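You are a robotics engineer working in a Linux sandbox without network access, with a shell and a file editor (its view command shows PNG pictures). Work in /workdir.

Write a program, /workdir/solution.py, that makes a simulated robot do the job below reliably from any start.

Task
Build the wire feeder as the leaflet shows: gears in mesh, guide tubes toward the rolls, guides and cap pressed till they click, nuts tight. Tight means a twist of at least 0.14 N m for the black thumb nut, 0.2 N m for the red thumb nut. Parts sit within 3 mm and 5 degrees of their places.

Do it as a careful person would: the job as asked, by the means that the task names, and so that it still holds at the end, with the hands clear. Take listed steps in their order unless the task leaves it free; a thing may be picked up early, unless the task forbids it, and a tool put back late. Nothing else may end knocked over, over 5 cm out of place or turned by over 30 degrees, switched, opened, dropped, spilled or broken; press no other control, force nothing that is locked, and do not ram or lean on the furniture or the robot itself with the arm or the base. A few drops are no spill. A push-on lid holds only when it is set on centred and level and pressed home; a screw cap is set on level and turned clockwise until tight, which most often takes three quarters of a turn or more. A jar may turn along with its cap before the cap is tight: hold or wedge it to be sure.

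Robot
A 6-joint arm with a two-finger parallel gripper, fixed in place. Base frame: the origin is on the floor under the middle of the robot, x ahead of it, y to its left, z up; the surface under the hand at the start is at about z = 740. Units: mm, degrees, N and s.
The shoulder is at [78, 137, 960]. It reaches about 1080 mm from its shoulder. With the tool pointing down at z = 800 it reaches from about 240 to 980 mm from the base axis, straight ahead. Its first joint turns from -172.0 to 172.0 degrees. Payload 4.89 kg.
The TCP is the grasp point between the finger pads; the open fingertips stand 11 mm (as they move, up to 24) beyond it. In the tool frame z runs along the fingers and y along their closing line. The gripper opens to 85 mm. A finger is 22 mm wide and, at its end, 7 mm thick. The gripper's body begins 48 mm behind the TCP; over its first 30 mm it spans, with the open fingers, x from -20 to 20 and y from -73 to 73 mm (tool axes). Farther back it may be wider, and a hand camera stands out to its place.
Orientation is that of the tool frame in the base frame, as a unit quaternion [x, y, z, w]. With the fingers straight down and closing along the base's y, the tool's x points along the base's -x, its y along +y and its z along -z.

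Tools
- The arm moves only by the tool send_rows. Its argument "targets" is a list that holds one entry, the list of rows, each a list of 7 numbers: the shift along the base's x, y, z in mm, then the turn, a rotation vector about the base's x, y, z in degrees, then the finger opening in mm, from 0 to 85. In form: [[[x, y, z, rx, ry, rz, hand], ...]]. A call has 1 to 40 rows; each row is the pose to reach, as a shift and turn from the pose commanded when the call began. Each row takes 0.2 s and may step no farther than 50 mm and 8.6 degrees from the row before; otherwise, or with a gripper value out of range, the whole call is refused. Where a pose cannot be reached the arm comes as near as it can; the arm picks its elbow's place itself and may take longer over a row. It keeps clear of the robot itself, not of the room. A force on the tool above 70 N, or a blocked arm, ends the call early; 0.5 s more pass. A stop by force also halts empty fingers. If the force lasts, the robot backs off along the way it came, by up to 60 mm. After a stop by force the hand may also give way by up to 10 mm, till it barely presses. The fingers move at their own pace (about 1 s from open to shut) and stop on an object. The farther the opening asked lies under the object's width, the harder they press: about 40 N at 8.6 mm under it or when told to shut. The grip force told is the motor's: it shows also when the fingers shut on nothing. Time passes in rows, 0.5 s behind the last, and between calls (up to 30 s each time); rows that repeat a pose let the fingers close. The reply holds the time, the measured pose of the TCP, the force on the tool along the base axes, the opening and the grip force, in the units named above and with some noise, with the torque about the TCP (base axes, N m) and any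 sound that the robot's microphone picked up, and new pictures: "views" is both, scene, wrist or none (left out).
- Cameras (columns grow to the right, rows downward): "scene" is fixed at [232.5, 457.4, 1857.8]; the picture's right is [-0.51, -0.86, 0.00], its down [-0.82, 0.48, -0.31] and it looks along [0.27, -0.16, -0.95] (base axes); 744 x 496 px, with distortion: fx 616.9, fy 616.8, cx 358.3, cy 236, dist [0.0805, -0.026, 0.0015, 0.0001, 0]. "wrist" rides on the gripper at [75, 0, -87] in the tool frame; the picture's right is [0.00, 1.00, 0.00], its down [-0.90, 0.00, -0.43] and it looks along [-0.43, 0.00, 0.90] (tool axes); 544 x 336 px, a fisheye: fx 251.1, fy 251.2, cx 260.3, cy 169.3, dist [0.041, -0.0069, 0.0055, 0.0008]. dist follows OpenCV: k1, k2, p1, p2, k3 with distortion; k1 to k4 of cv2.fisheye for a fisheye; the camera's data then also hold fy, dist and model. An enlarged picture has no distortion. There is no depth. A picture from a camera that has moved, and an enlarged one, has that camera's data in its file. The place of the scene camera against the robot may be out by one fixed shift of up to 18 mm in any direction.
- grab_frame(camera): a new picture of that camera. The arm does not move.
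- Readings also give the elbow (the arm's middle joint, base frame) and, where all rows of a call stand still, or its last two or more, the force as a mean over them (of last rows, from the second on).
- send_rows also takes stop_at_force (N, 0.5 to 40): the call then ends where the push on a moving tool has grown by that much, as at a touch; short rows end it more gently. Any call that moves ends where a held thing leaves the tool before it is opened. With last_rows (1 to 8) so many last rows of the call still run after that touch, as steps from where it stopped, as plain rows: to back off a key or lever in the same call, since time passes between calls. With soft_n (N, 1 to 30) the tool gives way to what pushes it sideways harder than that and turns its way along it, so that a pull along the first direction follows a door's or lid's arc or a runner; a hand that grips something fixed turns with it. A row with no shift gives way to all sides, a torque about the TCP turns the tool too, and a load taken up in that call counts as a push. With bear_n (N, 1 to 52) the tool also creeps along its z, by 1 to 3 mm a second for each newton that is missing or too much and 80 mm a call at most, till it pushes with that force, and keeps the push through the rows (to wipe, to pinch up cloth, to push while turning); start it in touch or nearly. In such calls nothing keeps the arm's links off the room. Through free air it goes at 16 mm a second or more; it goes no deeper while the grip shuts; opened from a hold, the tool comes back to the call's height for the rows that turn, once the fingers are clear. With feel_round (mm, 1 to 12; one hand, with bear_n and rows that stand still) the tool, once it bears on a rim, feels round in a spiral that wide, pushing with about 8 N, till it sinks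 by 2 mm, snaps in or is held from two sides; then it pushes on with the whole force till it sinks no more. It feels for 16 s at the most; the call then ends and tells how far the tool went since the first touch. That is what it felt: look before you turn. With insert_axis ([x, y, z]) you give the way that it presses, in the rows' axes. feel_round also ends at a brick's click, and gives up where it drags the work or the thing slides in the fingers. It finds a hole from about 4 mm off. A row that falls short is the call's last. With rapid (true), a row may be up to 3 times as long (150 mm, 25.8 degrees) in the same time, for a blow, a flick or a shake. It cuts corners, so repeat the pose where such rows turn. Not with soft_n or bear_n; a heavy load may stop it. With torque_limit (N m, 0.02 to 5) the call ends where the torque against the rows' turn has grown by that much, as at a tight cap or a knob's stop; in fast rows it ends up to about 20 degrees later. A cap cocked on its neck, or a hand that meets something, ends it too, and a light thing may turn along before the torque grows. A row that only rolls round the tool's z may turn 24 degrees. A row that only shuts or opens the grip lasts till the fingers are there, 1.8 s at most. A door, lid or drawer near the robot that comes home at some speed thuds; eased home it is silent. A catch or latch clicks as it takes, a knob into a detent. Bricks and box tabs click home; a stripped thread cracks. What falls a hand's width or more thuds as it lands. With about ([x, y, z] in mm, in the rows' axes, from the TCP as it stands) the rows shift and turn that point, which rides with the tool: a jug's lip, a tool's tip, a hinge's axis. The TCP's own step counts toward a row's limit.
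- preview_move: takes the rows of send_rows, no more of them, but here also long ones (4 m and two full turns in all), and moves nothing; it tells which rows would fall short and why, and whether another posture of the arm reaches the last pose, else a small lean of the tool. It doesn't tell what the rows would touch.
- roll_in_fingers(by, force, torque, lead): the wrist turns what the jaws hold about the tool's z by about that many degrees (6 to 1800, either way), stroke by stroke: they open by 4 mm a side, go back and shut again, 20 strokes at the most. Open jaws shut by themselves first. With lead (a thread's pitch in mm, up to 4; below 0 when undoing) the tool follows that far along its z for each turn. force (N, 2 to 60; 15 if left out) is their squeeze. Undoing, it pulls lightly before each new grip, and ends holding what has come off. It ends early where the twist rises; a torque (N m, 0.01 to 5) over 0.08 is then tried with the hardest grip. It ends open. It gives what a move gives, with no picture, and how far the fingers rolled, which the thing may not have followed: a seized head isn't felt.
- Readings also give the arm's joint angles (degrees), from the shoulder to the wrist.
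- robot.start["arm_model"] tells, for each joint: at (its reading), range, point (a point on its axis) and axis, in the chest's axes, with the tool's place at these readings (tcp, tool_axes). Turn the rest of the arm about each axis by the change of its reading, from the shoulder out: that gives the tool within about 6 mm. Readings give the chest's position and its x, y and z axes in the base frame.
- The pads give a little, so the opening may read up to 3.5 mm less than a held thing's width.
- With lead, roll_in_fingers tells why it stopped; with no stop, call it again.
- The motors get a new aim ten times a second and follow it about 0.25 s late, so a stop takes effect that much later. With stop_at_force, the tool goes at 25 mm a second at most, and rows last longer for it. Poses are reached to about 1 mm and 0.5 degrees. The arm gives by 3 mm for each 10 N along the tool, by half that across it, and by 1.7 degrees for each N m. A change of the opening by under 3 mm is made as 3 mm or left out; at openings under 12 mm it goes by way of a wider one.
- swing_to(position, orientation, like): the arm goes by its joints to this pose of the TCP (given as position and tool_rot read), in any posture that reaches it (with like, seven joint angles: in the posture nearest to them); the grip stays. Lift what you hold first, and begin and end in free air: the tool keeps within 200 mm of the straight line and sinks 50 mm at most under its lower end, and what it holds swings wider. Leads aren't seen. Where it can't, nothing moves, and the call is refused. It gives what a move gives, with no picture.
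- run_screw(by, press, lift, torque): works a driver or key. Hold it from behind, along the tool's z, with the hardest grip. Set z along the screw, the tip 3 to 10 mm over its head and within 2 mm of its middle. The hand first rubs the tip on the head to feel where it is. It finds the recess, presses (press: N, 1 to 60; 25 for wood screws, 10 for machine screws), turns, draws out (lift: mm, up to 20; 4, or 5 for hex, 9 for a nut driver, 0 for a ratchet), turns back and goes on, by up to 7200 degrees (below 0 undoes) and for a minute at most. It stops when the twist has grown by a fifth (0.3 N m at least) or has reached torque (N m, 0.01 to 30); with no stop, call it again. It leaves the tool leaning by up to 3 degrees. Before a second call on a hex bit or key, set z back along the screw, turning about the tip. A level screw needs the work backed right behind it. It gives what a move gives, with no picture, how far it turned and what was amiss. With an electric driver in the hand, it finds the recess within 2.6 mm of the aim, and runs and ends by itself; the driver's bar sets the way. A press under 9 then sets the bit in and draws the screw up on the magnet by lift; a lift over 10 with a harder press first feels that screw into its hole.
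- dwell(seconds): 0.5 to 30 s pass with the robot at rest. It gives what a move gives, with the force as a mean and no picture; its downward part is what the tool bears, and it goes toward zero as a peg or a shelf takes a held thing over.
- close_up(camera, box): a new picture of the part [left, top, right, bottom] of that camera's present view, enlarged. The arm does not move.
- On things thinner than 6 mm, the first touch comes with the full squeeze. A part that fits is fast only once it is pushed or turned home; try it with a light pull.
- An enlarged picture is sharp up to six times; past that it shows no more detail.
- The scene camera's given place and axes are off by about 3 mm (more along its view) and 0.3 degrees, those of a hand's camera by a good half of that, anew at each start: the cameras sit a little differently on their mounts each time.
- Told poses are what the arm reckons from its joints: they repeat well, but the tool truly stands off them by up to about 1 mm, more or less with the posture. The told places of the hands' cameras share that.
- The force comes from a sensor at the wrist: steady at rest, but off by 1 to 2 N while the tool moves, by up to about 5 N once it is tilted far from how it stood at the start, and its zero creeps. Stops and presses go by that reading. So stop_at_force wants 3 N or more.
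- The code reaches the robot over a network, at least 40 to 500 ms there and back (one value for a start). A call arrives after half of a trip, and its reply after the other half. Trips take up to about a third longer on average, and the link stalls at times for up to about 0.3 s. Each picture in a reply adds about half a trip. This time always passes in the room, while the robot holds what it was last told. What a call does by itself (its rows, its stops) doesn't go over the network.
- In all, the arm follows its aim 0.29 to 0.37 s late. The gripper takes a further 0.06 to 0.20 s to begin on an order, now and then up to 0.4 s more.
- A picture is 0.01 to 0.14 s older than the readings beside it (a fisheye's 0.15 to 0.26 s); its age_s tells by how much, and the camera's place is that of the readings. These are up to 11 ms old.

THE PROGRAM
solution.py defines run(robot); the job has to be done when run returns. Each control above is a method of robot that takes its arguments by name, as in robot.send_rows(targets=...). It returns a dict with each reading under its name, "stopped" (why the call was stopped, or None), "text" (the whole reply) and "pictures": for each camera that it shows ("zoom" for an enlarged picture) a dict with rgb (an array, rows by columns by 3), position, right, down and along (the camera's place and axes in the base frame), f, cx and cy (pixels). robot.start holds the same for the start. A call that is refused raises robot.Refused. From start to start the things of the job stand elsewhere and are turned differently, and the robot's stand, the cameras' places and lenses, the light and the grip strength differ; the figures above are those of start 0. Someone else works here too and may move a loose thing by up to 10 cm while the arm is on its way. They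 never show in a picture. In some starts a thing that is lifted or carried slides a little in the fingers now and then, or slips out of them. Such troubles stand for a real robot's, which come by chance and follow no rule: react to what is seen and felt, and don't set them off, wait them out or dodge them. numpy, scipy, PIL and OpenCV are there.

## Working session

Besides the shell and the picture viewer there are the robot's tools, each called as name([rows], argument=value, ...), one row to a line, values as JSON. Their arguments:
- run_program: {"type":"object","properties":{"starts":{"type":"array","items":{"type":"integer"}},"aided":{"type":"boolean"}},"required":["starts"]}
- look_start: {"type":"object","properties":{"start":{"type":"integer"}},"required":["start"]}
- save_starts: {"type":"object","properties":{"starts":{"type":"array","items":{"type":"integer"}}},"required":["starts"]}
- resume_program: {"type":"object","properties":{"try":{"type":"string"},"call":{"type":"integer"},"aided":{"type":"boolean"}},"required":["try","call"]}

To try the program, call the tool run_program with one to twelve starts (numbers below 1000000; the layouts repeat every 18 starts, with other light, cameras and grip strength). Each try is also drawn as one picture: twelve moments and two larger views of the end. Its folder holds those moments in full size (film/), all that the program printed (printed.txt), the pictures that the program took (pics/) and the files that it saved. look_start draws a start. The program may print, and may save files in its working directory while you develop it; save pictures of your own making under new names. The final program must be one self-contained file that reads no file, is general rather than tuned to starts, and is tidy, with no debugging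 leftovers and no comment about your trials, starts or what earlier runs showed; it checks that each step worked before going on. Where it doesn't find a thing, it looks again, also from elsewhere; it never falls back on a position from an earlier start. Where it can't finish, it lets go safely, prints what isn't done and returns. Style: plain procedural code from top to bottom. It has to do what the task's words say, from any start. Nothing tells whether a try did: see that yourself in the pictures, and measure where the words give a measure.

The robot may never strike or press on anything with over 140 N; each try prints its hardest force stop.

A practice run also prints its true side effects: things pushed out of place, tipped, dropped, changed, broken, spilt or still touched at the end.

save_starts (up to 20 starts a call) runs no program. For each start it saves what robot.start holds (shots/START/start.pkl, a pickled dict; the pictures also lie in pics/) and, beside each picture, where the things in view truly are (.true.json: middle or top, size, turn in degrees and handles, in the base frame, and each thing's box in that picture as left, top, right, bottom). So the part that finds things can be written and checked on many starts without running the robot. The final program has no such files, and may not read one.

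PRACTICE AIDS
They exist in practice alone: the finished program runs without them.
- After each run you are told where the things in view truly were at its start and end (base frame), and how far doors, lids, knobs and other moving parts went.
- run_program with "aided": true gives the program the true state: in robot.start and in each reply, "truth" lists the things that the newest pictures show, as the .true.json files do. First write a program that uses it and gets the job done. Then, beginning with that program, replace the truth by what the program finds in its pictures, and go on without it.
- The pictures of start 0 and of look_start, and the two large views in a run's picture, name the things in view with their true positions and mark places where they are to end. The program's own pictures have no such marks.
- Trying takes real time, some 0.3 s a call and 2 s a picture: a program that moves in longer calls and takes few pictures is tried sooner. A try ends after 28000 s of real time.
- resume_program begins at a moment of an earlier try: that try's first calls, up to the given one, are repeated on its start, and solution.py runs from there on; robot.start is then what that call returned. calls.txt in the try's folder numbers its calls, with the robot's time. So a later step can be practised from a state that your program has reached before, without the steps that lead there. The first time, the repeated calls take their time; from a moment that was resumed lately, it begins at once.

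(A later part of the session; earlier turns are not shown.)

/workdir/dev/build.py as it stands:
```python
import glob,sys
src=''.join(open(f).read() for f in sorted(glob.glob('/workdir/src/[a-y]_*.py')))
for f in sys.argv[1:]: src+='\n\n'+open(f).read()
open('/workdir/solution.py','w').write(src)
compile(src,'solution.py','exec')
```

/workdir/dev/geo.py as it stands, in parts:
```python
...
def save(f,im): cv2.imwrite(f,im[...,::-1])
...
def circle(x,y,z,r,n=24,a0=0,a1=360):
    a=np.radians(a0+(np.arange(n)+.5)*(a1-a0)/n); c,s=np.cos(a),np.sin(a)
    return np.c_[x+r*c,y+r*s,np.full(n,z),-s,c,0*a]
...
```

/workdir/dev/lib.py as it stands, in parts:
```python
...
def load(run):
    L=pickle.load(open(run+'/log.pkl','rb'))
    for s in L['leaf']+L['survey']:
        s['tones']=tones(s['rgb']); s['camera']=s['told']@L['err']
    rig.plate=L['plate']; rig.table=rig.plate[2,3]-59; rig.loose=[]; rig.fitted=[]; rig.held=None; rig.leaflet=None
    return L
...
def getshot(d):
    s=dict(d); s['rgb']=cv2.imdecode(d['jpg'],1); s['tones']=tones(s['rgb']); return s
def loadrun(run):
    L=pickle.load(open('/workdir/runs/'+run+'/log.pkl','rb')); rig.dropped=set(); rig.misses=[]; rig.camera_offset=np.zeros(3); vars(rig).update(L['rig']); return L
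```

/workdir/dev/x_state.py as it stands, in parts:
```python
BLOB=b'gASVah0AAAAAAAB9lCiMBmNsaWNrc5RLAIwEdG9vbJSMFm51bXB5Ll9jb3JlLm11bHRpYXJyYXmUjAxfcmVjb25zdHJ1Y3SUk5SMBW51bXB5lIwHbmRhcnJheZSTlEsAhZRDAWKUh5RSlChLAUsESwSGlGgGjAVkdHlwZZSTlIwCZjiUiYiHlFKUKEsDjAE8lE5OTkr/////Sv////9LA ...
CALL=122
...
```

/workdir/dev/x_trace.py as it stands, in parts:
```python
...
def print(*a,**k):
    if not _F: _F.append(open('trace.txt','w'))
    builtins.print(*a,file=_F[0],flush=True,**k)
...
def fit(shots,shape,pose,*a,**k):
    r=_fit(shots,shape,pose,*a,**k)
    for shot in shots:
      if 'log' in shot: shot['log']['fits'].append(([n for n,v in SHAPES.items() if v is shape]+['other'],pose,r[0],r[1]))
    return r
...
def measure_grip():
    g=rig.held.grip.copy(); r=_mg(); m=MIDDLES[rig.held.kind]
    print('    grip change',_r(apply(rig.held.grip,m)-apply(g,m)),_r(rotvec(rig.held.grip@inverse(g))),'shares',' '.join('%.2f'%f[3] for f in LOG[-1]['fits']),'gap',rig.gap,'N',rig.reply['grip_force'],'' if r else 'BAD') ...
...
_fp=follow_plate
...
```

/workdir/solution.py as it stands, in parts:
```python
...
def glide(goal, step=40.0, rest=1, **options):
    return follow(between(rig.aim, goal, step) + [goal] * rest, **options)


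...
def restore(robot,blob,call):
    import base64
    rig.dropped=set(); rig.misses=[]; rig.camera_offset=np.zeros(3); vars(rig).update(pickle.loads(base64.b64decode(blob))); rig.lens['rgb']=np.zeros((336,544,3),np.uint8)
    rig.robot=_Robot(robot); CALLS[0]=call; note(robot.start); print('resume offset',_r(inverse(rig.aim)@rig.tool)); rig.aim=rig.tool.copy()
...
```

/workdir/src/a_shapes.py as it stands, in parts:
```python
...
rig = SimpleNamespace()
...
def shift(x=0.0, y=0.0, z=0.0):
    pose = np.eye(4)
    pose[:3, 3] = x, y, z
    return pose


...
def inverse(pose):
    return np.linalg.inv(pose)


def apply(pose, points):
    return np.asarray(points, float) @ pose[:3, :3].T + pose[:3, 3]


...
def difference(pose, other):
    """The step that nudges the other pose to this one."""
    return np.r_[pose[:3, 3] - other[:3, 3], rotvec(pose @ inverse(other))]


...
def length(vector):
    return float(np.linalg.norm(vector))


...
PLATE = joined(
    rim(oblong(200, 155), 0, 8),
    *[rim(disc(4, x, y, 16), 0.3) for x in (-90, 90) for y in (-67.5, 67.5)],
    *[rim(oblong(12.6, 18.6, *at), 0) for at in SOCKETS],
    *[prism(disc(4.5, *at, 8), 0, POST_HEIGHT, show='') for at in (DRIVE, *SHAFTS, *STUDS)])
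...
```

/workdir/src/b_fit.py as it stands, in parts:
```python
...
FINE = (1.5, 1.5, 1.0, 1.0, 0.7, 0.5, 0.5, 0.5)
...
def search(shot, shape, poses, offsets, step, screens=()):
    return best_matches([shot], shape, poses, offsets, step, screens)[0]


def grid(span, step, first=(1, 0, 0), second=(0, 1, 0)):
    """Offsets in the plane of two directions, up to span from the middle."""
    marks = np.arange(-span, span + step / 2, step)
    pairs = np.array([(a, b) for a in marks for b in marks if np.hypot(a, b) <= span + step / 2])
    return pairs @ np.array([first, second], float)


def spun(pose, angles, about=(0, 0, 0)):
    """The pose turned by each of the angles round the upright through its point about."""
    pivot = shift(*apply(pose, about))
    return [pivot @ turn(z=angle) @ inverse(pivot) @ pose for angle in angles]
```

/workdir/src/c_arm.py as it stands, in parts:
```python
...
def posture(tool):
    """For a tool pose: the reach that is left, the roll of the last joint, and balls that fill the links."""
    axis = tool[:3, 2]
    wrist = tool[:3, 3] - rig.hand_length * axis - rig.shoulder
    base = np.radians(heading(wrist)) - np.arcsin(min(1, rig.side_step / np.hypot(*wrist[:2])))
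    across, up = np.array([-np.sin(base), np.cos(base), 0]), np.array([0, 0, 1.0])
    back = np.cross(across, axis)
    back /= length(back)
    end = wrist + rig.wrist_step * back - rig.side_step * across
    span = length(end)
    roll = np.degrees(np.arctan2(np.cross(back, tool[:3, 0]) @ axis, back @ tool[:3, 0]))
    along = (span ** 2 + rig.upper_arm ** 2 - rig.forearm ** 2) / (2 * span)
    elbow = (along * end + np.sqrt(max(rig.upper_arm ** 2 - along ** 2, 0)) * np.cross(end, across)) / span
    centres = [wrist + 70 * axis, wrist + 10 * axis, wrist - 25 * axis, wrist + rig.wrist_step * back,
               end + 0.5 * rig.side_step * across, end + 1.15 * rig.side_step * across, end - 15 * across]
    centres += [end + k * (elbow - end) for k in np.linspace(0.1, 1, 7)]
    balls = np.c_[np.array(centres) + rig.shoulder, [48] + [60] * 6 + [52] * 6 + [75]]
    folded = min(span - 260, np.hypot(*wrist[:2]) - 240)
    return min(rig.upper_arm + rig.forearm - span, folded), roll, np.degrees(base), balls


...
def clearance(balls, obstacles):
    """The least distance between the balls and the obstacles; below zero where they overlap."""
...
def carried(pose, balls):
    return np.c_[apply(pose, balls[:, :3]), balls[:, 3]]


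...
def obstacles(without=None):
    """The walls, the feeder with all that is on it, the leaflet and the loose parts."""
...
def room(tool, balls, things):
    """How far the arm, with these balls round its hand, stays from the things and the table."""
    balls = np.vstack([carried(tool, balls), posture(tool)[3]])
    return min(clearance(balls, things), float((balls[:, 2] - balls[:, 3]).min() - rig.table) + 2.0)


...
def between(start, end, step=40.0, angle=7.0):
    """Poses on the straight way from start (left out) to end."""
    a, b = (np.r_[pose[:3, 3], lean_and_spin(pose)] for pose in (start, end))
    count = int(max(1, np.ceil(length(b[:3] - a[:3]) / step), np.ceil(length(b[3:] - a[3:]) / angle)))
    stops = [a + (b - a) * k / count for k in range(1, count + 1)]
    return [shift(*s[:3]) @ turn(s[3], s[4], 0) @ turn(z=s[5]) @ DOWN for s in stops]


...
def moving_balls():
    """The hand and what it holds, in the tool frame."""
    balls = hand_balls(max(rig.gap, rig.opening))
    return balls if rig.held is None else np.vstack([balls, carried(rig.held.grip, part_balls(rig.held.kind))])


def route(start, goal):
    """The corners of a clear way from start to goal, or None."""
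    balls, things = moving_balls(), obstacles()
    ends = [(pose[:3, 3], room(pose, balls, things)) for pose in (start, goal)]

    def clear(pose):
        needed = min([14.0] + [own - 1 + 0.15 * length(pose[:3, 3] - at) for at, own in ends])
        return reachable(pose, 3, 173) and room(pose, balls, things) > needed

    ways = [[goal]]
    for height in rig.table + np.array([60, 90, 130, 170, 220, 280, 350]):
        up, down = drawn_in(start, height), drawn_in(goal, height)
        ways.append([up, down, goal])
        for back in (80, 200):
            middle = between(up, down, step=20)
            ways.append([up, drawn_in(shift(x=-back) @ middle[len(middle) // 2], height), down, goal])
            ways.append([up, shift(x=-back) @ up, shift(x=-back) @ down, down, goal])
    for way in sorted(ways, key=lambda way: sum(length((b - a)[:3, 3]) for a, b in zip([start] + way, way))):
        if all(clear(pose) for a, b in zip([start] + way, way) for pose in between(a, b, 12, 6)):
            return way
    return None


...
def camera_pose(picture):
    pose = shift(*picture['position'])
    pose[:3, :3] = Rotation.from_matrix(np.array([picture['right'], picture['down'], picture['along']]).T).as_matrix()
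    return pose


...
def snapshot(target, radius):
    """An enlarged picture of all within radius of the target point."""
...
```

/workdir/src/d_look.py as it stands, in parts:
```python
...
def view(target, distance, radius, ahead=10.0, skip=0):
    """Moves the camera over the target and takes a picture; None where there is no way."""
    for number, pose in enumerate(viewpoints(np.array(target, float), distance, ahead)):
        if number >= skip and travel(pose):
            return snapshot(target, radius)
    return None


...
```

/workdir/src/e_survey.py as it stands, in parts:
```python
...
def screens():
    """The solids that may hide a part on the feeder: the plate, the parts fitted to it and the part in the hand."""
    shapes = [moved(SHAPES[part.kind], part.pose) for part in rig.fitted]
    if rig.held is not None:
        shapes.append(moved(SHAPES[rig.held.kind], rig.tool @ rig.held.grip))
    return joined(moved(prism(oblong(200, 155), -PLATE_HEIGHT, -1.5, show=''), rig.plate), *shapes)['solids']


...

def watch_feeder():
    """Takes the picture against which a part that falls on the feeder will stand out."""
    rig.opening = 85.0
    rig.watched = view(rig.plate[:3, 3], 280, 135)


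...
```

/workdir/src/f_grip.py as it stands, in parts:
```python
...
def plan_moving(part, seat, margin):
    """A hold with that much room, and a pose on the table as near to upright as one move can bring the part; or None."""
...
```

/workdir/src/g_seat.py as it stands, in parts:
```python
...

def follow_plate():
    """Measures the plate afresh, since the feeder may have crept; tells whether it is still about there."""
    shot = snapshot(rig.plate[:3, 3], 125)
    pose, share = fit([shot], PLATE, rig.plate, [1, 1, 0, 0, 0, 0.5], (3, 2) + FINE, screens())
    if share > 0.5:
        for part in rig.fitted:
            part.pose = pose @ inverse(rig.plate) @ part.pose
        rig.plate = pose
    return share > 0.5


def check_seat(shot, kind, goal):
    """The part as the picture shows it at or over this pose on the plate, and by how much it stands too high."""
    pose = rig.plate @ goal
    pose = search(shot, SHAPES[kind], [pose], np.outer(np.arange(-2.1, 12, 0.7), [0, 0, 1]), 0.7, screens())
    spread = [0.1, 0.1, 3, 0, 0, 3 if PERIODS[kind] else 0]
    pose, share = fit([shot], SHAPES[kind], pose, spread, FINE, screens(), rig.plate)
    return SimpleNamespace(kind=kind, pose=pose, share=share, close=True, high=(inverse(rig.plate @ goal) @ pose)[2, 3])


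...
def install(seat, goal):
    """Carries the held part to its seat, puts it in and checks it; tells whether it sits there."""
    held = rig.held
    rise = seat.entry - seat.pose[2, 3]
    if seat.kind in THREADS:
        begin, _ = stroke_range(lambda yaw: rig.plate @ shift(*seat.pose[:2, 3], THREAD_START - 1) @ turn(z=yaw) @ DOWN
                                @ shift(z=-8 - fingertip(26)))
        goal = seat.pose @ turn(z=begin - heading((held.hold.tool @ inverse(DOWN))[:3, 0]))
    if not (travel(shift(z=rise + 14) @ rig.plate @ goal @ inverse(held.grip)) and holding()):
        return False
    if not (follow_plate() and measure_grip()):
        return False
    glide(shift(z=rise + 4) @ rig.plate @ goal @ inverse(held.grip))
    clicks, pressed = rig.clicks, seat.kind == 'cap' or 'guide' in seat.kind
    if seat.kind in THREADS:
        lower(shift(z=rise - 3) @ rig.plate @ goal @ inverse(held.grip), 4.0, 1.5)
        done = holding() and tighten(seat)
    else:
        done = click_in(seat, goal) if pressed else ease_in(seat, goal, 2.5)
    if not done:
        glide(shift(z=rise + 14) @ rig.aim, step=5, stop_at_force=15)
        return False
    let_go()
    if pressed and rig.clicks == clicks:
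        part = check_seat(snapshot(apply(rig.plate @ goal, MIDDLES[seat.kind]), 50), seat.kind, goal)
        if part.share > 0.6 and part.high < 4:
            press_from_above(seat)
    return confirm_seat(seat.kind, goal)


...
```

View /workdir/runs/033_start16/film.png

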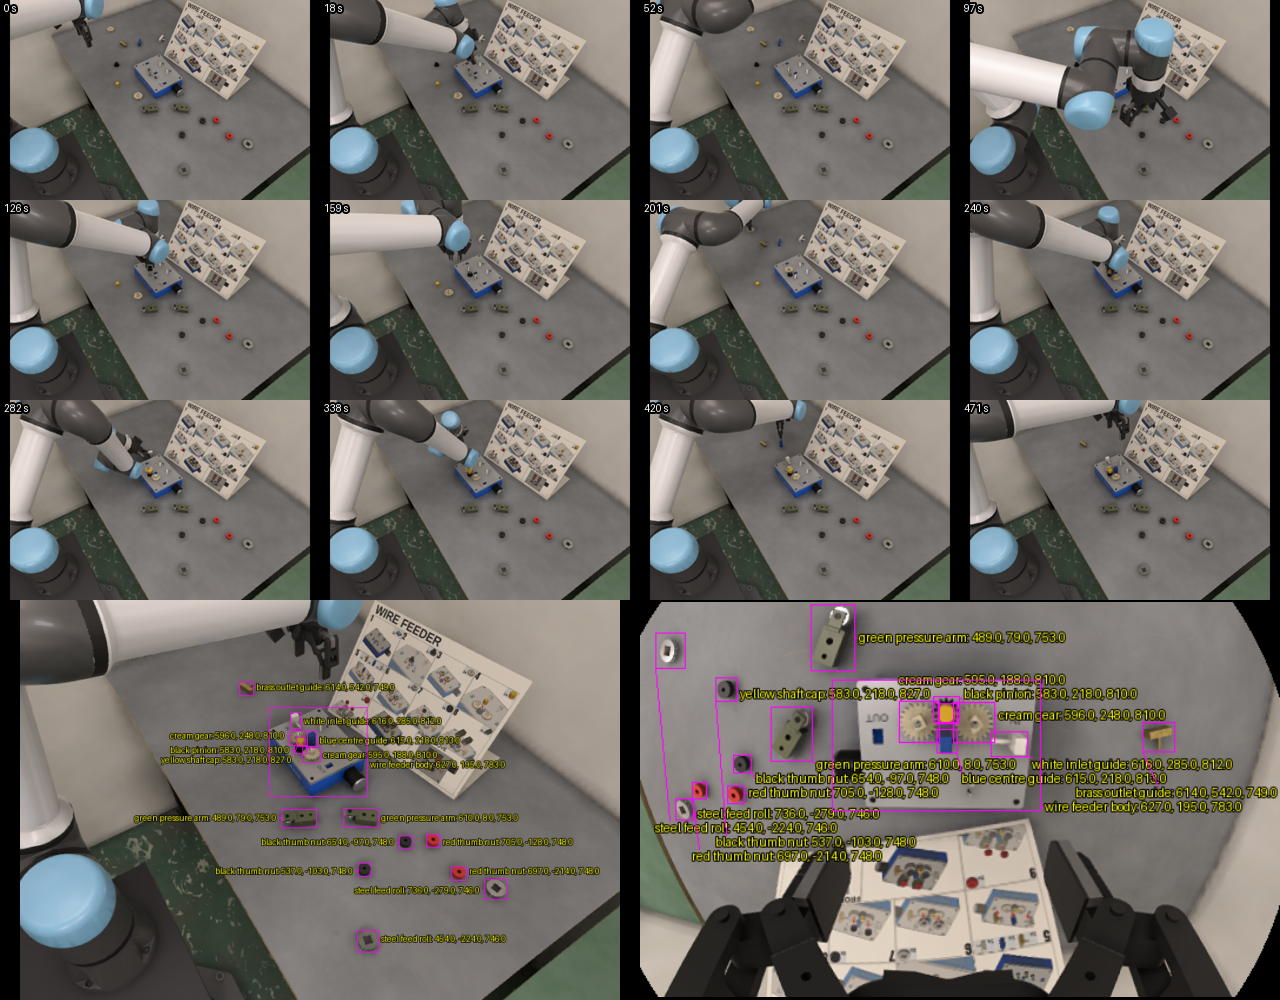

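```bash
cd /workdir && sed -n 153,160p runs/033_start16/calls.txt; cat > dev/t32.py <<'EOF'
from lib import *
L=loadrun('033_start16'); vars(rig).update(pickle.loads(L['states'][151]))
S={d['call']:d for d in L['log']}
st=pickle.load(open('shots/16/start.pkl','rb')); c=st['pictures']['scene']
im=cv2.imread('runs/033_start16/film/09_338s.png')[...,::-1].copy(); print(im.shape,c['rgb'].shape,{k:v for k,v in c.items() if k!='rgb'})
k=3; im=cv2.resize(im,None,fx=k*c['rgb'].shape[1]/im.shape[1],fy=k*c['rgb'].shape[1]/im.shape[1],interpolation=cv2.INTER_CUBIC)
T=S[156]['read']; C=camera_pose(c)
for b in posture(T)[3]:
    p=apply(inverse(C),b[:3]); u,_=cv2.projectPoints(p[None],np.zeros(3),np.zeros(3),np.array([[c['f'],0,c['cx']],[0,c['fy'],c['cy']],[0,0,1.]]),np.array(c['dist']))
    u=u.ravel()*k; cv2.circle(im,(int(u[0]),int(u[1])),int(k*c['f']*b[3]/p[2]),(255,0,0),1,cv2.LINE_AA)
save('pics/v.png',im[:900,400:1500])
print(st['arm_model'])
EOF
python3 dev/t32.py
```

```text
153 330.8 s close_up
154 337.5 s send_rows
155 339.7 s send_rows
156 339.9 s close_up
157 343.4 s send_rows
158 344.6 s send_rows
159 347.3 s send_rows
160 348.5 s send_rows
(400, 640, 3) (496, 744, 3) {'position': array([ 189.1, -419.4, 1622.8]), 'right': array([ 0.84, -0.54,  0.  ]), 'down': array([-0.43, -0.67, -0.6 ]), 'along': array([ 0.33,  0.51, -0.8 ]), 'f': 565.5, 'cx': 358.3, 'cy': 236.0, 'fy': 565.5, 'dist': array([ 0.08, -0.03,  0.  ,  0.  ,  0.  ]), 'model': 'radial', 'age_s': 0.034}
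{'at': [33.75, -1.79, 0.0, 111.41, 109.62, 90.0, 33.8], 'range': [[-170.0, 170.0], [-95.0, 112.0], [0.0, 0.0], [2.0, 164.0], [-66.0, 273.0], [-170.0, 170.0], [-175.0, 175.0]], 'point': [[60.0, 0.0, 0.0], [-16.7, 114.7, 0.0], [-16.7, 114.7, 0.0], [45.1, -1.6, 424.8], [352.1, 203.6, 293.2], [281.5, 309.2, 293.2], [364.6, 364.7, 193.2]], 'axis': [[0.0, 0.0, 1.0], [-0.5556, 0.8314, 0.0], [0.0, 0.0, 0.0], [-0.5556, 0.8314, 0.0], [0.5556, -0.8314, 0.0], [-0.8314, -0.5556, 0.0001], [0.0, -0.0001, -1.0]], 'slides': [False, False, False, False, False, False, False], 'tcp': [364.6, 364.7, 51.1], 'tool_axes': [[-1.0, 0.0008, 0.0], [0.0008, 1.0, -0.0001], [0.0, -0.0001, -1.0]]}
```

View /workdir/pics/v.png

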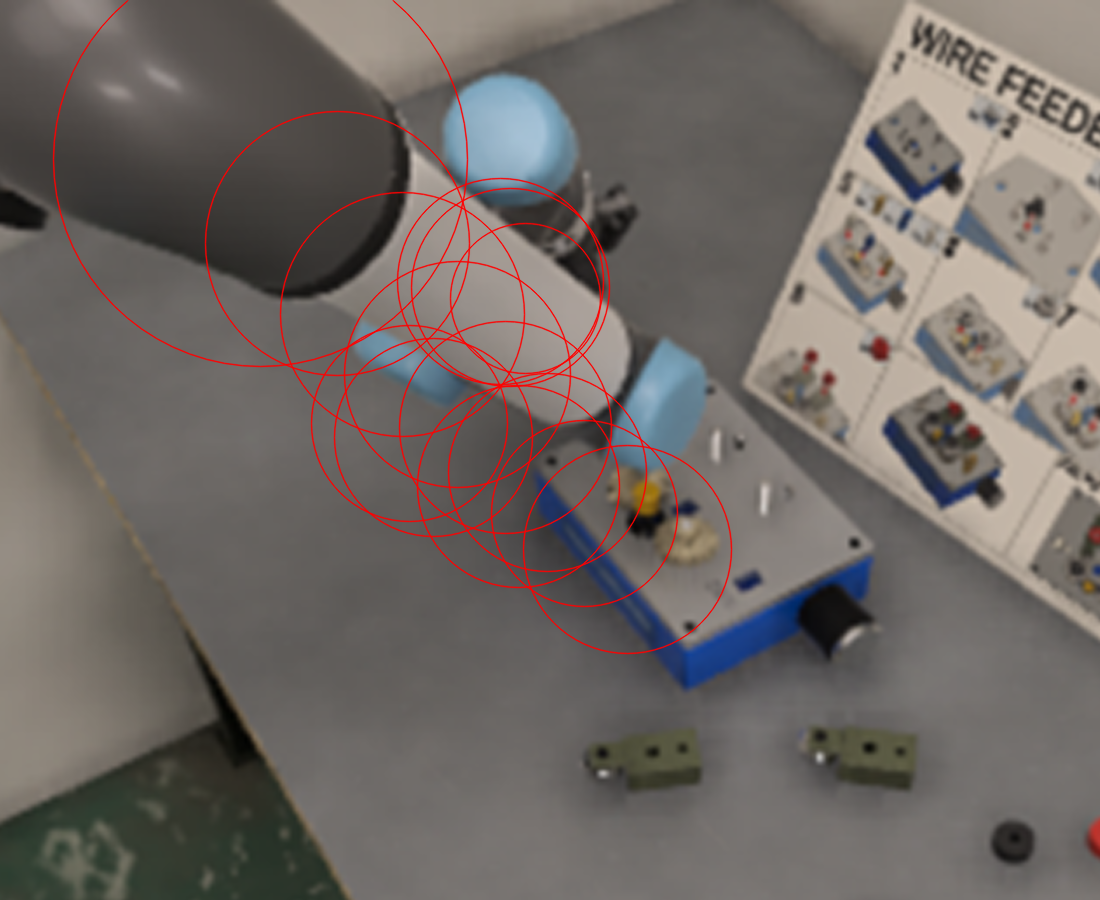

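```bash
cd /workdir && cat dev/t26.py; cat > dev/t33.py <<'EOF'
from lib import *
L=loadrun('033_start16'); vars(rig).update(pickle.loads(L['states'][213]))
part=[p for p in rig.loose if p.kind=='centre guide'][0]
hold,pose=plan_moving(part,rig.steps[0],1.5)
rig.loose.remove(part); rig.held=SimpleNamespace(kind=part.kind,hold=hold,grip=inverse(hold.tool)); rig.gap=12; rig.opening=0
start=shift(z=32)@part.pose@hold.tool; print(start)
B=moving_balls(); O=obstacles()
for z in range(0,60,6):
    T=shift(z=z)@start; b=np.vstack([carried(T,B),posture(T)[3]]); print(z,room(T,B,O),np.argmin([clearance(b,[o]) for o in O]))
print(route(start,shift(z=32)@pose@hold.tool))
EOF
python3 dev/t33.py
```

```text
from lib import *
RUNS=['028_start0','023_start1','025_start20','028_start21','025_start4','025_start23','028_start6','025_start7','028_start8','028_start9','028_start28','028_start11','028_start12','028_start13','028_start14','022_start15','028_start16','028_start17']
rng=np.random.default_rng(int(sys.argv[1])); span=float(sys.argv[2])
for run in RUNS[int(sys.argv[3])::2]:
    L=loadrun(run); rig.misses=[]; rig.held=None; rig.fitted=[]; rig.plate=rig.bench.copy(); rig.gap=rig.opening=85
    rig.loose=[SimpleNamespace(kind=k,pose=resting(k,T),share=1,close=True) for k,T in truth(int(run.split('start')[1]))]
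    out=[]; t=time.time()
    for seat in leaflet_steps():
        C=[p for p in rig.loose if p.kind==seat.kind]
        if not C: out.append('?'); continue
        part=C[0]
        for _ in range(50 if span else 0):
            a=rng.uniform(0,6.3); q=spun(shift(span*np.cos(a),span*np.sin(a))@part.pose,[rng.uniform(-40,40)],MIDDLES[part.kind])[0]
            loc=apply(inverse(rig.bench),q[:3,3])
            if clearance(carried(q,part_balls(part.kind)),obstacles(part))>12 and loc[1]>-290: part.pose=q; break
        where=np.round(apply(inverse(rig.bench),middle_of(part))[:2]).astype(int).tolist(); n=0
        if next(viewpoints(middle_of(part),210),None) is None: out.append('NOVIEW%s'%where)
        while not (f:=plan_fitting(part.kind,part.pose,seat,obstacles(part))) and n<4:
            m=plan_moving(part,seat); n+=1
            if m is None: n=9; break
            part.pose=m[1]
        out.append(str(n) if n<=2 else '[%s %s %d]'%(seat.kind,where,n))
        rig.loose=[p for p in rig.loose if p is not part]; rig.fitted.append(SimpleNamespace(kind=seat.kind,pose=rig.plate@(f[1] if f else seat.pose)))
    V=[len(list(viewpoints(apply(rig.bench,[x,y,-50]),400))) for x, y in ((0, -170), (-380, -170), (-380, 150), (0, 150), (380, 150), (380, -170))]
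    print(run,''.join(out),V,'%.0fs'%(time.time()-t),flush=True)
[[ -1.    -0.01   0.   613.  ]
 [ -0.01   1.    -0.   218.07]
 [ -0.    -0.    -1.   880.13]
 [  0.     0.     0.     1.  ]]
0 12.752370642864019 34
6 12.760732014756787 34
12 13.095112541944202 34
18 15.464220165640885 34
24 19.383053941223146 34
30 24.13696927835159 34
36 29.335879009169773 34
42 34.78636444585777 34
48 40.38915557830855 34
54 46.0899194410687 34
None
```

```bash
cd /workdir && cat dev/resume.py dev/x_r1.py; cat > dev/x_e3.py <<'EOF'
def run(robot):
    restore(robot,BLOB,CALL)
    T=rig.aim.copy(); rig.opening=21
    for d in (10,20,24,27,30,33,36):
        r=glide(T@shift(z=d),step=3,rest=2,stop_at_force=6)
        B=posture(rig.tool)[3]; O=obstacles()
        builtins.print(d,r['position'],r['joint angles'],r['elbow'],'model elbow',B[-1,:3].round(),'clear %.0f'%clearance(B,O),[l for l in r['text'].split('\n') if 'lean' in l or 'stopped' in l])
        if r['stopped'] or 'leant' in r['text']: break
    rig.robot.close_up(camera='scene',box=[220,20,520,260])
    glide(T)
EOF
python3 dev/resume.py 033_start16 151 dev/x_e3.py; sed -i 's/^CALL=.*/CALL=156/' solution.py; grep -n "^CALL=\|CALL=" solution.py | cut -c1-80 | tail -3
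```

```text
import sys,pickle,base64,subprocess
run,call,body=sys.argv[1],int(sys.argv[2]),sys.argv[3]
S=pickle.load(open('runs/%s/log.pkl'%run,'rb'))['states']
open('dev/x_state.py','w').write('BLOB=%r\nCALL=%d\nCOUNT=%d\n'%(base64.b64encode(S[call]),call,int(sys.argv[4]) if len(sys.argv)>4 else 99))
subprocess.run(['python3','dev/build.py','dev/x_trace.py','dev/x_state.py',body])
def run(robot):
    restore(robot,BLOB,CALL)
    try:
        rig.steps=leaflet_steps()[len(rig.fitted):]
        for _ in range(COUNT):
            if not (rig.steps and assemble(rig.steps[0])): break
            rig.steps.pop(0)
        keep()
    finally: dump(); builtins.print(len(rig.fitted),list(STATES))
1824:CALL=156
```

resume_program(try="033_start16", call=156)

```text
start 16: the program ran to its end; ended at 350 s after 7 calls; force stops 0; side effects: none; picture: runs/034_start16/film.png
truly, at the start (base frame, mm): black pinion middle [497.0, 417.0, 750.0], turned 15.0 degrees; cream gear middle [604.0, 704.0, 750.0], turned 61.0 degrees; steel feed roll middle [736.0, -279.0, 746.0], turned -81.0 degrees; green pressure arm middle [610.0, 8.0, 753.0], turned -132.0 degrees; cream gear middle [488.0, 177.0, 750.0], turned 88.0 degrees; steel feed roll middle [454.0, -224.0, 746.0], turned 72.0 degrees; green pressure arm middle [489.0, 79.0, 753.0], turned -114.0 degrees; black thumb nut middle [537.0, -103.0, 748.0], turned -159.0 degrees; red thumb nut middle [697.0, -214.0, 748.0], turned -158.0 degrees; black thumb nut middle [654.0, -97.0, 748.0], turned -25.0 degrees; red thumb nut middle [705.0, -128.0, 748.0], turned 93.0 degrees; white inlet guide middle [820.0, 455.0, 749.0], turned -60.0 degrees; blue centre guide middle [690.0, 501.0, 749.0],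 turned -38.0 degrees; brass outlet guide middle [614.0, 542.0, 749.0], turned -165.0 degrees; yellow shaft cap middle [439.0, 294.0, 747.0], turned -12.0 degrees; wire feeder body middle [625.0, 192.0, 783.0], turned -90.0 degrees
truly, at the end (base frame, mm): cream gear middle [593.0, 185.0, 810.0], turned 28.0 degrees; steel feed roll middle [736.0, -279.0, 746.0], turned -81.0 degrees; green pressure arm middle [610.0, 8.0, 753.0], turned -132.0 degrees; steel feed roll middle [454.0, -224.0, 746.0], turned 72.0 degrees; green pressure arm middle [489.0, 79.0, 753.0], turned -114.0 degrees; black thumb nut middle [537.0, -103.0, 748.0], turned -159.0 degrees; red thumb nut middle [697.0, -214.0, 748.0], turned -158.0 degrees; black thumb nut middle [654.0, -97.0, 748.0], turned -25.0 degrees; red thumb nut middle [705.0, -128.0, 748.0], turned 93.0 degrees; white inlet guide middle [612.0, 282.0, 812.0], turned -91.0 degrees; blue centre guide middle [690.0, 501.0, 749.0], turned -38.0 degrees; brass outlet guide middle [614.0, 542.0, 749.0], turned -165.0 degrees; wire feeder body middle [624.0, 192.0, 783.0], turned -90.0 degrees; leaflet middle [882.0, 155.0, 873.0], turned -79.0 degrees
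10 [655.3, 456.8, 792.0] [20.1, 47.7, 0.0, 105.0, 193.3, 68.0, 156.3] [353.0, 114.9, 1246.0] model elbow [ 355.  108. 1246.] clear 34 []
20 [659.6, 462.4, 784.9] [20.5, 49.1, 0.0, 103.6, 193.4, 68.3, 156.6] [358.0, 118.9, 1237.8] model elbow [ 361.  112. 1238.] clear 23 []
24 [661.3, 464.9, 782.4] [20.6, 49.6, 0.0, 103.1, 193.4, 68.4, 156.8] [360.1, 121.0, 1236.0] model elbow [ 363.  114. 1236.] clear 19 []
27 [662.3, 466.3, 780.2] [20.7, 50.0, 0.0, 102.7, 193.4, 68.5, 156.8] [361.9, 121.8, 1233.0] model elbow [ 364.  115. 1233.] clear 16 []
30 [663.8, 467.9, 778.2] [20.8, 50.4, 0.0, 102.2, 193.4, 68.5, 156.9] [363.0, 123.1, 1230.8] model elbow [ 366.  116. 1231.] clear 13 ['the forearm leant on something, up to 6 N']
```

```bash
cd /workdir && grep -h "plate P" runs/033*/trace.txt runs/028*/trace.txt | awk '{print $NF}' | sort -n | head -12 | tr '\n' ' '; python3 - <<'EOF'
def sub(f,a,b,n=1):
    s=open(f).read(); assert s.count(a)>=1,(f,a); open(f,'w').write(s.replace(a,b) if n==0 else s.replace(a,b,n))
sub('src/c_arm.py','''               end + 0.5 * rig.side_step * across, end + 1.15 * rig.side_step * across, end - 15 * across]
    centres += [end + k * (elbow - end) for k in np.linspace(0.1, 1, 7)]
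    balls = np.c_[np.array(centres) + rig.shoulder, [48] + [60] * 6 + [52] * 6 + [75]]
''','''               end + 0.5 * rig.side_step * across, end + 1.15 * rig.side_step * across]
    centres += [end + k * (elbow - end) for k in np.linspace(0, 1, 8)]
    balls = np.c_[np.array(centres) + rig.shoulder, [55, 72, 72] + [80] * 3 + [90] * 8]
''')
sub('src/c_arm.py','''    def clear(pose):
        needed = min([14.0] + [own - 1 + 0.15 * length(pose[:3, 3] - at) for at, own in ends])
''','''    def clear(pose, margin, grace):
        needed = min([margin] + [own - 1 + 0.15 * max(length(pose[:3, 3] - at) - grace, 0) for at, own in ends])
''')
sub('src/c_arm.py','''    for way in sorted(ways, key=lambda way: sum(length((b - a)[:3, 3]) for a, b in zip([start] + way, way))):
        if all(clear(pose) for a, b in zip([start] + way, way) for pose in between(a, b, 12, 6)):
            return way
    return None
''','''    ways.sort(key=lambda way: sum(length((b - a)[:3, 3]) for a, b in zip([start] + way, way)))
    for margin, grace in ((14, 0), (12, 45), (6, 45)):
        for way in ways:
            if all(clear(pose, margin, grace) for a, b in zip([start] + way, way) for pose in between(a, b, 12, 6)):
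                return way
    return None
''')
s=open('src/g_seat.py').read()
a=s.index('def follow_plate():'); b=s.index('def check_seat')
s=s[:a]+s[b:]
s=s.replace('if not (follow_plate() and measure_grip()):','if not (follow_plate(snapshot(rig.plate[:3, 3], 125)) and measure_grip()):')
open('src/g_seat.py','w').write(s)
sub('src/e_survey.py','''def watch_feeder():
    """Takes the picture against which a part that falls on the feeder will stand out."""
    rig.opening = 85.0
    rig.watched = view(rig.plate[:3, 3], 280, 135)
''','''def follow_plate(shot):
    """Measures the plate afresh, since the feeder may have been shifted; tells whether it was found."""
    pose, share = fit([shot], PLATE, rig.plate, [1, 1, 0, 0, 0, 0.5], (3, 2) + FINE, screens())
    for span, step in ((20, 1), (110, 3)):
        if share < 0.8:
            guess = search(shot, PLATE, spun(rig.plate, step * np.arange(-8, 9)), grid(span, step), step)
            other = fit([shot], PLATE, guess, [3, 3, 0, 0, 0, 2], (3, 2) + FINE, screens())
            pose, share = other if other[1] > share else (pose, share)
    if share > 0.5:
        for part in rig.fitted:
            part.pose = pose @ inverse(rig.plate) @ part.pose
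        rig.plate = pose
    return share > 0.5


def watch_feeder():
    """Takes the picture against which a part that falls on the feeder will stand out."""
    rig.opening = 85.0
    rig.watched = view(rig.plate[:3, 3], 280, 135)
    if rig.watched is not None:
        follow_plate(rig.watched)
''')
sub('dev/x_trace.py','''def follow_plate():
    p=rig.plate.copy(); r=_fp();''','''def follow_plate(shot):
    p=rig.plate.copy(); r=_fp(shot);''')
sub('dev/t26.py','m=plan_moving(part,seat);','m=plan_moving(part,seat,1.5);')
EOF
cat > dev/t34.py <<'EOF'
from lib import *
rng=np.random.default_rng(0)
for run in sys.argv[1:]:
    L=loadrun(run); calls=sorted(L['states'])
    for d in [d for d in L['log'] if d['radius'] in (125,135)][::3]:
        c=[k for k in calls if k<=d['call']]
        if not c: continue
        vars(rig).update(pickle.loads(L['states'][c[-1]])); s=getshot(d); p0=rig.plate.copy()
        pose,share=fit([s],PLATE,rig.plate,[1,1,0,0,0,.5],(3,2)+FINE,screens())
        out=[]
        for amp in (6,70):
            vars(rig).update(pickle.loads(L['states'][c[-1]]))
            a=rng.uniform(0,6.3); D=shift(amp*np.cos(a),amp*np.sin(a))@spun(p0,[rng.uniform(-.25,.25)*amp])[0]@inverse(p0)
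            rig.plate=D@p0
            for p in rig.fitted: p.pose=D@p.pose
            t=time.time(); r=follow_plate(s); out.append((r,difference(rig.plate,pose)[[0,1,5]].round(2),round(time.time()-t,1)))
        print(run,d['call'],d['radius'],'%.2f'%share,difference(pose,p0)[[0,1,5]],out)
EOF
python3 dev/t34.py 033_start16 033_start54 & python3 dev/t26.py 0 0 0; wait; python3 dev/t26.py 0 0 1
```

```text
0.57 0.77 0.79 0.82 0.82 0.82 0.85 0.85 0.85 0.86 0.87 0.88 028_start0 101012200000001 [53, 55, 33, 55, 55, 39] 10s
025_start20 000022200000000 [53, 55, 33, 55, 55, 53] 5s
025_start4 000011200000000 [53, 53, 44, 55, 41, 55] 5s
033_start16 33 135 0.99 [ 0.1   0.32 -0.  ] [(True, array([ 0.,  0., -0.]), 0.4), (True, array([ 0., -0., -0.]), 1.2)]
033_start16 67 125 0.94 [ 0.09 -0.16 -0.04] [(True, array([-0.,  0.,  0.]), 0.4), (True, array([-0., -0., -0.]), 0.8)]
033_start16 92 135 1.00 [ 0.33 -0.01  0.03] [(True, array([-0., -0., -0.]), 0.5), (True, array([ 0.01, -0.01,  0.  ]), 1.2)]
033_start16 141 125 0.87 [-0.5   0.14  0.1 ] [(True, array([-0.02,  0.05,  0.02]), 0.4), (True, array([0.01, 0.  , 0.03]), 1.1)]
033_start54 33 135 1.00 [0.1  0.29 0.01] [(True, array([-0.,  0.,  0.]), 0.4), (True, array([-0.,  0., -0.]), 1.2)]
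033_start54 71 125 0.91 [ 0.06 -0.05 -0.04] [(True, array([ 0.,  0., -0.]), 0.4), (True, array([ 0.01, -0.  , -0.  ]), 0.8)]
033_start54 107 135 1.00 [ 0.12  0.07 -0.01] [(True, array([-0.,  0.,  0.]), 0.5), (True, array([-0.,  0.,  0.]), 1.2)]
033_start54 147 125 0.94 [ 0.01 -0.51 -0.03] [(True, array([0.  , 0.02, 0.  ]), 0.4), (True, array([-0.01,  0.05, -0.03]), 1.1)]
033_start54 198 135 1.00 [ 0.23  0.19 -0.01] [(True, array([-0.03, -0.02,  0.01]), 0.5), (True, array([-0.06, -0.01,  0.02]), 1.0)]
033_start54 250 125 0.95 [ 0.07  0.2  -0.01] [(True, array([0.01, 0.01, 0.  ]), 0.4), (False, array([ 64.44, -27.38,  -4.97]), 0.9)]
033_start54 275 135 1.00 [ 0.3  -0.06  0.01] [(True, array([ 0.04,  0.01, -0.01]), 0.5), (True, array([-0.02, -0.01, -0.02]), 0.9)]
033_start54 349 125 0.92 [-0.41  0.49  0.02] [(True, array([ 0.04, -0.05, -0.  ]), 0.5), (True, array([ 0.01, -0.01,  0.  ]), 1.1)]
033_start54 415 135 1.00 [ 0.08 -0.06  0.01] [(True, array([-0.05, -0.01, -0.01]), 0.5), (True, array([-0.02, -0.03,  0.01]), 1.1)]
033_start54 444 125 0.98 [-0.02 -0.16 -0.02] [(True, array([ 0.01,  0.03, -0.  ]), 0.3), (True, array([0.02, 0.01, 0.01]), 0.5)]
028_start6 010011200000000 [54, 44, 22, 44, 44, 54] 5s
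028_start8 000021200000000 [53, 55, 33, 55, 55, 42] 5s
028_start28 000021200000000 [54, 55, 33, 55, 46, 54] 5s
028_start12 100121100001100 [54, 55, 33, 55, 46, 54] 8s
028_start14 001021210000100 [53, 55, 33, 55, 55, 42] 7s
028_start16 000022200000000 [53, 55, 44, 55, 55, 42] 6s
023_start1 110011101000000 [53, 55, 33, 55, 55, 42] 8s
028_start21 000022110000000 [54, 54, 50, 52, 33, 55] 6s
025_start23 100012101010001 [53, 55, 44, 55, 55, 42] 10s
025_start7 011012100000001 [54, 55, 33, 44, 55, 53] 7s
028_start9 000111200000000 [53, 44, 22, 44, 55, 53] 5s
028_start11 000012100000000 [53, 55, 33, 55, 55, 42] 4s
028_start13 000121100000000 [53, 55, 33, 55, 55, 53] 6s
022_start15 000022200000100 [53, 55, 44, 55, 55, 42] 5s
028_start17 000022210000000 [42, 54, 44, 55, 54, 42] 6s
```

```bash
cd /workdir && cat > dev/odd.sh <<'EOF'
for d in "$@"; do echo "== $d"; grep -E "leant|TRAVEL FAILED|BAD|slipped|-> False|press_from|feel_round|heard: (pop|crack|thud)|blocked|Not fitted|refused" $d/trace.txt | cut -c1-${W:-150}; done
EOF
bash dev/odd.sh $(ls -d runs/033* | grep -v start16)
```

```text
== runs/033_start21
#197 t449  pick  -> False 
   #386 send_rows {'bear_n': 10, 'feel_round': 3} [-29.6 35.6 28.3] F [-0.5, 0.2, 2.0] M [0.02, -0.1, 0.02] gap 30.0 | mean force: [-0.45, 0.76, 6.21]
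== runs/033_start37
   #253 send_rows {} [36.2 -42.6 71.1] F [-0.3, 0.0, -0.9] M [-0.03, -0.03, -0.02] gap 0.0 | heard: thud / stopped in row 6: the held thing left the t
    TRAVEL FAILED 1 calls; from P(463.4 214.5 795.4|-103.1 147.6 0.0) to P(592.3 284.8 864.5|125.2 -129.2 -0.2) at P(580.7 278.1 868.4|122.8 -131.3 -0
#253 t492  install  -> False 
The roll slipped out of the fingers.
#337 t742  pick  -> False 
   #402 send_rows {'bear_n': 10, 'feel_round': 3} [-29.4 36.9 29.5] F [-0.5, 0.3, -0.3] M [-0.13, 0.09, -0.02] gap 29.9 | mean force: [1.55, -1.03, 5.
   #422 send_rows {'bear_n': 10, 'feel_round': 3} [29.8 35.9 29.7] F [0.0, 0.6, -0.1] M [-0.07, 0.03, 0.0] gap 29.9 | mean force: [1.43, -0.9, 4.85] /
== runs/033_start38
   #406 send_rows {'bear_n': 10, 'feel_round': 3} [30.3 35.3 28.2] F [-0.3, -0.5, 2.1] M [0.08, -0.01, 0.01] gap 29.9 | mean force: [-0.17, -1.14, 5.4
== runs/033_start40
   #391 send_rows {'bear_n': 10, 'feel_round': 3} [29.8 36.0 28.7] F [-0.7, 0.5, 0.9] M [-0.07, -0.08, 0.0] gap 30.0 | mean force: [-0.06, -0.94, 5.62
== runs/033_start41
   #399 send_rows {'bear_n': 10, 'feel_round': 3} [-30.3 35.3 29.5] F [-0.3, 0.0, 1.6] M [-0.01, 0.01, -0.02] gap 30.0 | mean force: [-1.01, -0.73, 6.
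   #418 send_rows {'bear_n': 10, 'feel_round': 3} [29.7 35.6 29.2] F [0.2, 0.4, 1.0] M [-0.02, -0.02, -0.01] gap 30.0 | mean force: [-0.55, -0.92, 6.8
== runs/033_start43
    TRAVEL FAILED 0 calls; from P(935.0 48.2 802.4|90.0 155.9 -0.0) to P(757.8 235.1 871.7|178.9 -19.5 0.3) at P(935.0 48.1 802.0|-91.1 -155.0 -0.2) r
#450 t1016  install  -> False 
    TRAVEL FAILED 0 calls; from P(935.0 48.2 802.4|90.0 155.9 -0.0) to P(757.8 235.1 871.7|178.9 -19.5 0.3) at P(935.0 48.1 802.0|-91.1 -155.0 -0.2) r
#450 t1016  install  -> False 
== runs/033_start46
   #202 send_rows {'bear_n': 10, 'feel_round': 3} [78.0 -12.9 46.3] F [0.0, 0.1, 1.9] M [0.01, 0.0, 0.0] gap 12.0 | mean force: [-0.52, 0.42, 6.65] / 
   #372 send_rows {'bear_n': 10, 'feel_round': 3} [29.9 37.3 28.1] F [0.3, 0.2, 0.0] M [-0.07, 0.08, -0.01] gap 30.0 | mean force: [2.58, -0.19, 5.71]
== runs/033_start49
#144 t319  pick  -> False 
   #158 send_rows {'bear_n': 10, 'feel_round': 3} [-77.7 -12.2 46.3] F [-0.3, -0.1, 2.7] M [0.04, -0.03, 0.02] gap 12.0 | mean force: [-1.39, -0.21, 6
#200 t438  pick  -> False 
#206 t454  pick  -> False 
The outlet guide slipped out of the fingers.
   #233 send_rows {} [-49.6 -81.0 111.7] F [-1.0, -0.7, -0.1] M [0.09, -0.13, 0.0] gap 0.0 | heard: thud / stopped in row 19: the held thing left the 
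    TRAVEL FAILED 1 calls; from P(513.0 465.2 825.6|179.4 14.8 -0.0) to P(662.3 187.7 866.4|0.1 179.6 -0.2) at P(593.6 315.1 909.5|124.0 -130.5 -0.2) 
#233 t522  install  -> False 
The outlet guide slipped out of the fingers.
   #441 send_rows {'bear_n': 10, 'feel_round': 3} [-29.4 35.5 28.3] F [-0.6, 0.3, 1.4] M [0.08, -0.1, 0.01] gap 29.9 | mean force: [-1.11, 0.31, 5.35]
   #462 send_rows {'bear_n': 10, 'feel_round': 3} [30.2 35.7 28.4] F [-1.2, -0.5, 1.1] M [0.04, -0.14, 0.01] gap 29.9 | mean force: [-0.87, -1.48, 5.2
== runs/033_start51
   #397 send_rows {'bear_n': 10, 'feel_round': 3} [-29.6 35.8 29.3] F [-0.3, 0.1, 1.1] M [0.01, 0.01, 0.0] gap 30.0 | mean force: [-0.48, -0.59, 6.33]
   #418 send_rows {'bear_n': 10, 'feel_round': 3} [29.9 36.2 29.4] F [-0.5, -0.4, 1.7] M [0.05, 0.05, 0.03] gap 30.0 | mean force: [-0.14, -2.37, 6.41
== runs/033_start54
#277 t556  pick  -> False 
   #429 send_rows {'bear_n': 10, 'feel_round': 3} [29.9 37.4 29.1] F [0.0, 0.1, 1.1] M [-0.08, -0.02, 0.02] gap 30.0 | mean force: [1.84, -1.37, 5.02]
== runs/033_start8
#59 t138  pick  -> False 
The gear slipped out of the fingers.
#193 t376  pick  -> False 
   #222 send_rows {} [-83.6 -78.8 111.1] F [0.2, -0.4, 0.1] M [0.09, 0.02, 0.01] gap 0.0 | heard: thud / stopped in row 12: the held thing left the to
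    TRAVEL FAILED 1 calls; from P(426.1 643.6 825.4|103.7 147.1 -0.0) to P(611.4 186.4 866.2|0.3 -179.9 0.4) at P(545.7 348.2 908.9|-38.7 -175.7 -0.2)
#222 t433  install  -> False 
The outlet guide slipped out of the fingers.
   #406 send_rows {'bear_n': 10, 'feel_round': 3} [-30.8 36.8 28.7] F [-0.2, -0.7, 1.0] M [0.04, -0.06, 0.02] gap 30.0 | mean force: [2.41, -0.81, 5.8
   #426 send_rows {'bear_n': 10, 'feel_round': 3} [28.9 36.5 28.6] F [0.5, -1.3, 0.8] M [0.13, 0.03, 0.02] gap 30.0 | mean force: [1.39, -1.96, 6.0] /
```

```bash
cd /workdir && grep -h -B4 -A4 "feel_round.*gap \(30\|29.9\)" runs/033_start51/trace.txt runs/033_start54/trace.txt | cut -c1-215 | grep -v "install\|plate P"; grep -h "at let-go arm" runs/033*/trace.txt runs/028*/trace.txt| cut -c1-80 | head -24
```

```text
    grip change [0.0 -0.3 -0.8] [0.0 -0.0 -0.1] shares 0.71 0.71 0.82 gap 30.0 N 44.2 
   #395 send_rows {'stop_at_force': 5.0} [-30.6 35.9 39.5] F [0.0, -0.2, 1.6] M [0.0, 0.06, 0.01] gap 30.0 | stopped in row 12: force
   #396 send_rows {'bear_n': 7} [-30.5 35.8 39.3] F [1.3, 1.3, 5.1] M [0.04, 0.25, -0.07] gap 30.0 | 
   #397 send_rows {'bear_n': 10, 'feel_round': 3} [-29.6 35.8 29.3] F [-0.3, 0.1, 1.1] M [0.01, 0.01, 0.0] gap 30.0 | mean force: [-0.48, -0.59, 6.33] / the tool went since the first touch: [0.2, -0.6, -10.1] / stop
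#397 t934   ease_in  -> True 
    at let-go arm P(-29.6 34.6 0.3|1.3 0.2 1.2) F [-0.3, 0.1, 1.1]
    seat arm P(0.2 0.1 1.1|0.0 0.0 1.5) share 0.78
--
    grip change [0.0 -0.4 -0.7] [0.0 0.0 -0.1] shares 0.75 0.75 0.82 gap 30.0 N 43.7 
   #416 send_rows {'stop_at_force': 5.0} [29.9 36.0 39.7] F [0.3, 0.2, 1.1] M [-0.04, 0.05, 0.02] gap 30.0 | stopped in row 12: force
   #417 send_rows {'bear_n': 7} [29.5 36.0 39.2] F [1.2, 0.3, 4.6] M [-0.05, 0.22, -0.06] gap 30.0 | 
   #418 send_rows {'bear_n': 10, 'feel_round': 3} [29.9 36.2 29.4] F [-0.5, -0.4, 1.7] M [0.05, 0.05, 0.03] gap 30.0 | mean force: [-0.14, -2.37, 6.41] / the tool went since the first touch: [0.0, -0.4, -10.0] / sto
#418 t980   ease_in  -> True 
    at let-go arm P(30.1 34.7 0.5|1.3 -0.2 0.3) F [-0.5, -0.4, 1.7]
    seat arm P(-0.0 0.1 1.4|0.0 0.0 0.2) share 0.76
--
    grip change [0.0 0.2 0.3] [0.0 0.0 -0.5] shares 0.84 0.84 0.84 gap 30.0 N 33.0 
   #427 send_rows {'stop_at_force': 5.0} [30.5 35.2 57.6] F [0.4, 0.1, 0.3] M [-0.02, 0.01, 0.03] gap 30.0 | stopped in row 5: force
   #428 send_rows {'bear_n': 7} [30.2 36.2 53.8] F [2.7, -0.1, -0.2] M [-0.01, -0.14, 0.0] gap 30.0 | 
   #429 send_rows {'bear_n': 10, 'feel_round': 3} [29.9 37.4 29.1] F [0.0, 0.1, 1.1] M [-0.08, -0.02, 0.02] gap 30.0 | mean force: [1.84, -1.37, 5.02] / the tool went since the first touch: [0.7, 0.2, -10.8] / stopp
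#429 t956   ease_in  -> True 
    at let-go arm P(29.8 35.5 -1.1|-0.2 -0.3 -0.1) F [0.0, 0.1, 1.1]
    seat arm P(-0.3 0.1 1.4|0.0 -0.0 -0.4) share 0.72
    at let-go arm P(-29.7 35.2 -0.7|2.4 -0.2 1.1) F [-0.5, 0.2, 2.0]
    at let-go arm P(29.9 34.2 -0.3|0.3 -0.1 0.0) F [1.7, -0.6, 4.0]
    at let-go arm P(-29.3 35.2 -0.5|0.4 -0.2 3.1) F [-0.5, 0.3, -0.3]
    at let-go arm P(29.7 35.6 0.0|1.9 -0.2 -0.4) F [0.0, 0.6, -0.1]
    at let-go arm P(-29.8 34.2 -0.0|0.2 -0.1 0.3) F [-1.2, -2.2, 5.4]
    at let-go arm P(30.3 34.9 -0.7|3.8 -0.1 1.0) F [-0.3, -0.5, 2.1]
    at let-go arm P(-29.7 33.9 -0.1|0.0 -0.1 0.7) F [-0.4, 0.4, 0.2]
    at let-go arm P(30.1 34.6 -0.7|0.8 -0.4 0.2) F [-0.7, 0.5, 0.9]
    at let-go arm P(-30.1 34.4 0.1|1.7 -0.1 0.3) F [-0.3, 0.0, 1.6]
    at let-go arm P(29.9 34.9 -0.4|1.7 -0.1 1.1) F [0.2, 0.4, 1.0]
    at let-go arm P(-29.8 34.1 -0.6|-0.1 0.0 0.6) F [0.3, 0.6, 1.4]
    at let-go arm P(30.2 33.9 -0.3|-0.1 0.1 0.6) F [0.4, 1.1, 2.8]
    at let-go arm P(-29.8 34.0 0.0|-0.1 -0.1 0.8) F [0.8, 0.2, 1.7]
    at let-go arm P(30.0 35.2 -0.6|-0.1 -0.0 0.1) F [0.3, 0.2, 0.0]
    at let-go arm P(-29.3 35.1 -1.0|3.5 0.1 1.7) F [-0.6, 0.3, 1.4]
    at let-go arm P(30.4 35.0 -0.9|2.8 0.0 1.7) F [-1.2, -0.5, 1.1]
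    at let-go arm P(-29.6 34.6 0.3|1.3 0.2 1.2) F [-0.3, 0.1, 1.1]
    at let-go arm P(30.1 34.7 0.5|1.3 -0.2 0.3) F [-0.5, -0.4, 1.7]
    at let-go arm P(-30.2 34.2 -0.1|0.5 0.0 0.5) F [-0.7, -2.4, 4.7]
    at let-go arm P(29.8 35.5 -1.1|-0.2 -0.3 -0.1) F [0.0, 0.1, 1.1]
    at let-go arm P(-30.2 34.8 -0.7|0.1 -0.2 1.1) F [-0.2, -0.7, 1.0]
    at let-go arm P(29.5 34.8 -0.6|-0.0 -0.0 -0.3) F [0.5, -1.3, 0.8]
    at let-go arm P(-30.0 35.1 -0.4|1.1 -0.1 1.4) F [-0.6, -0.1, 0.8]
    at let-go arm P(30.0 35.4 0.1|2.7 0.0 1.2) F [0.0, -0.1, 0.3]
```

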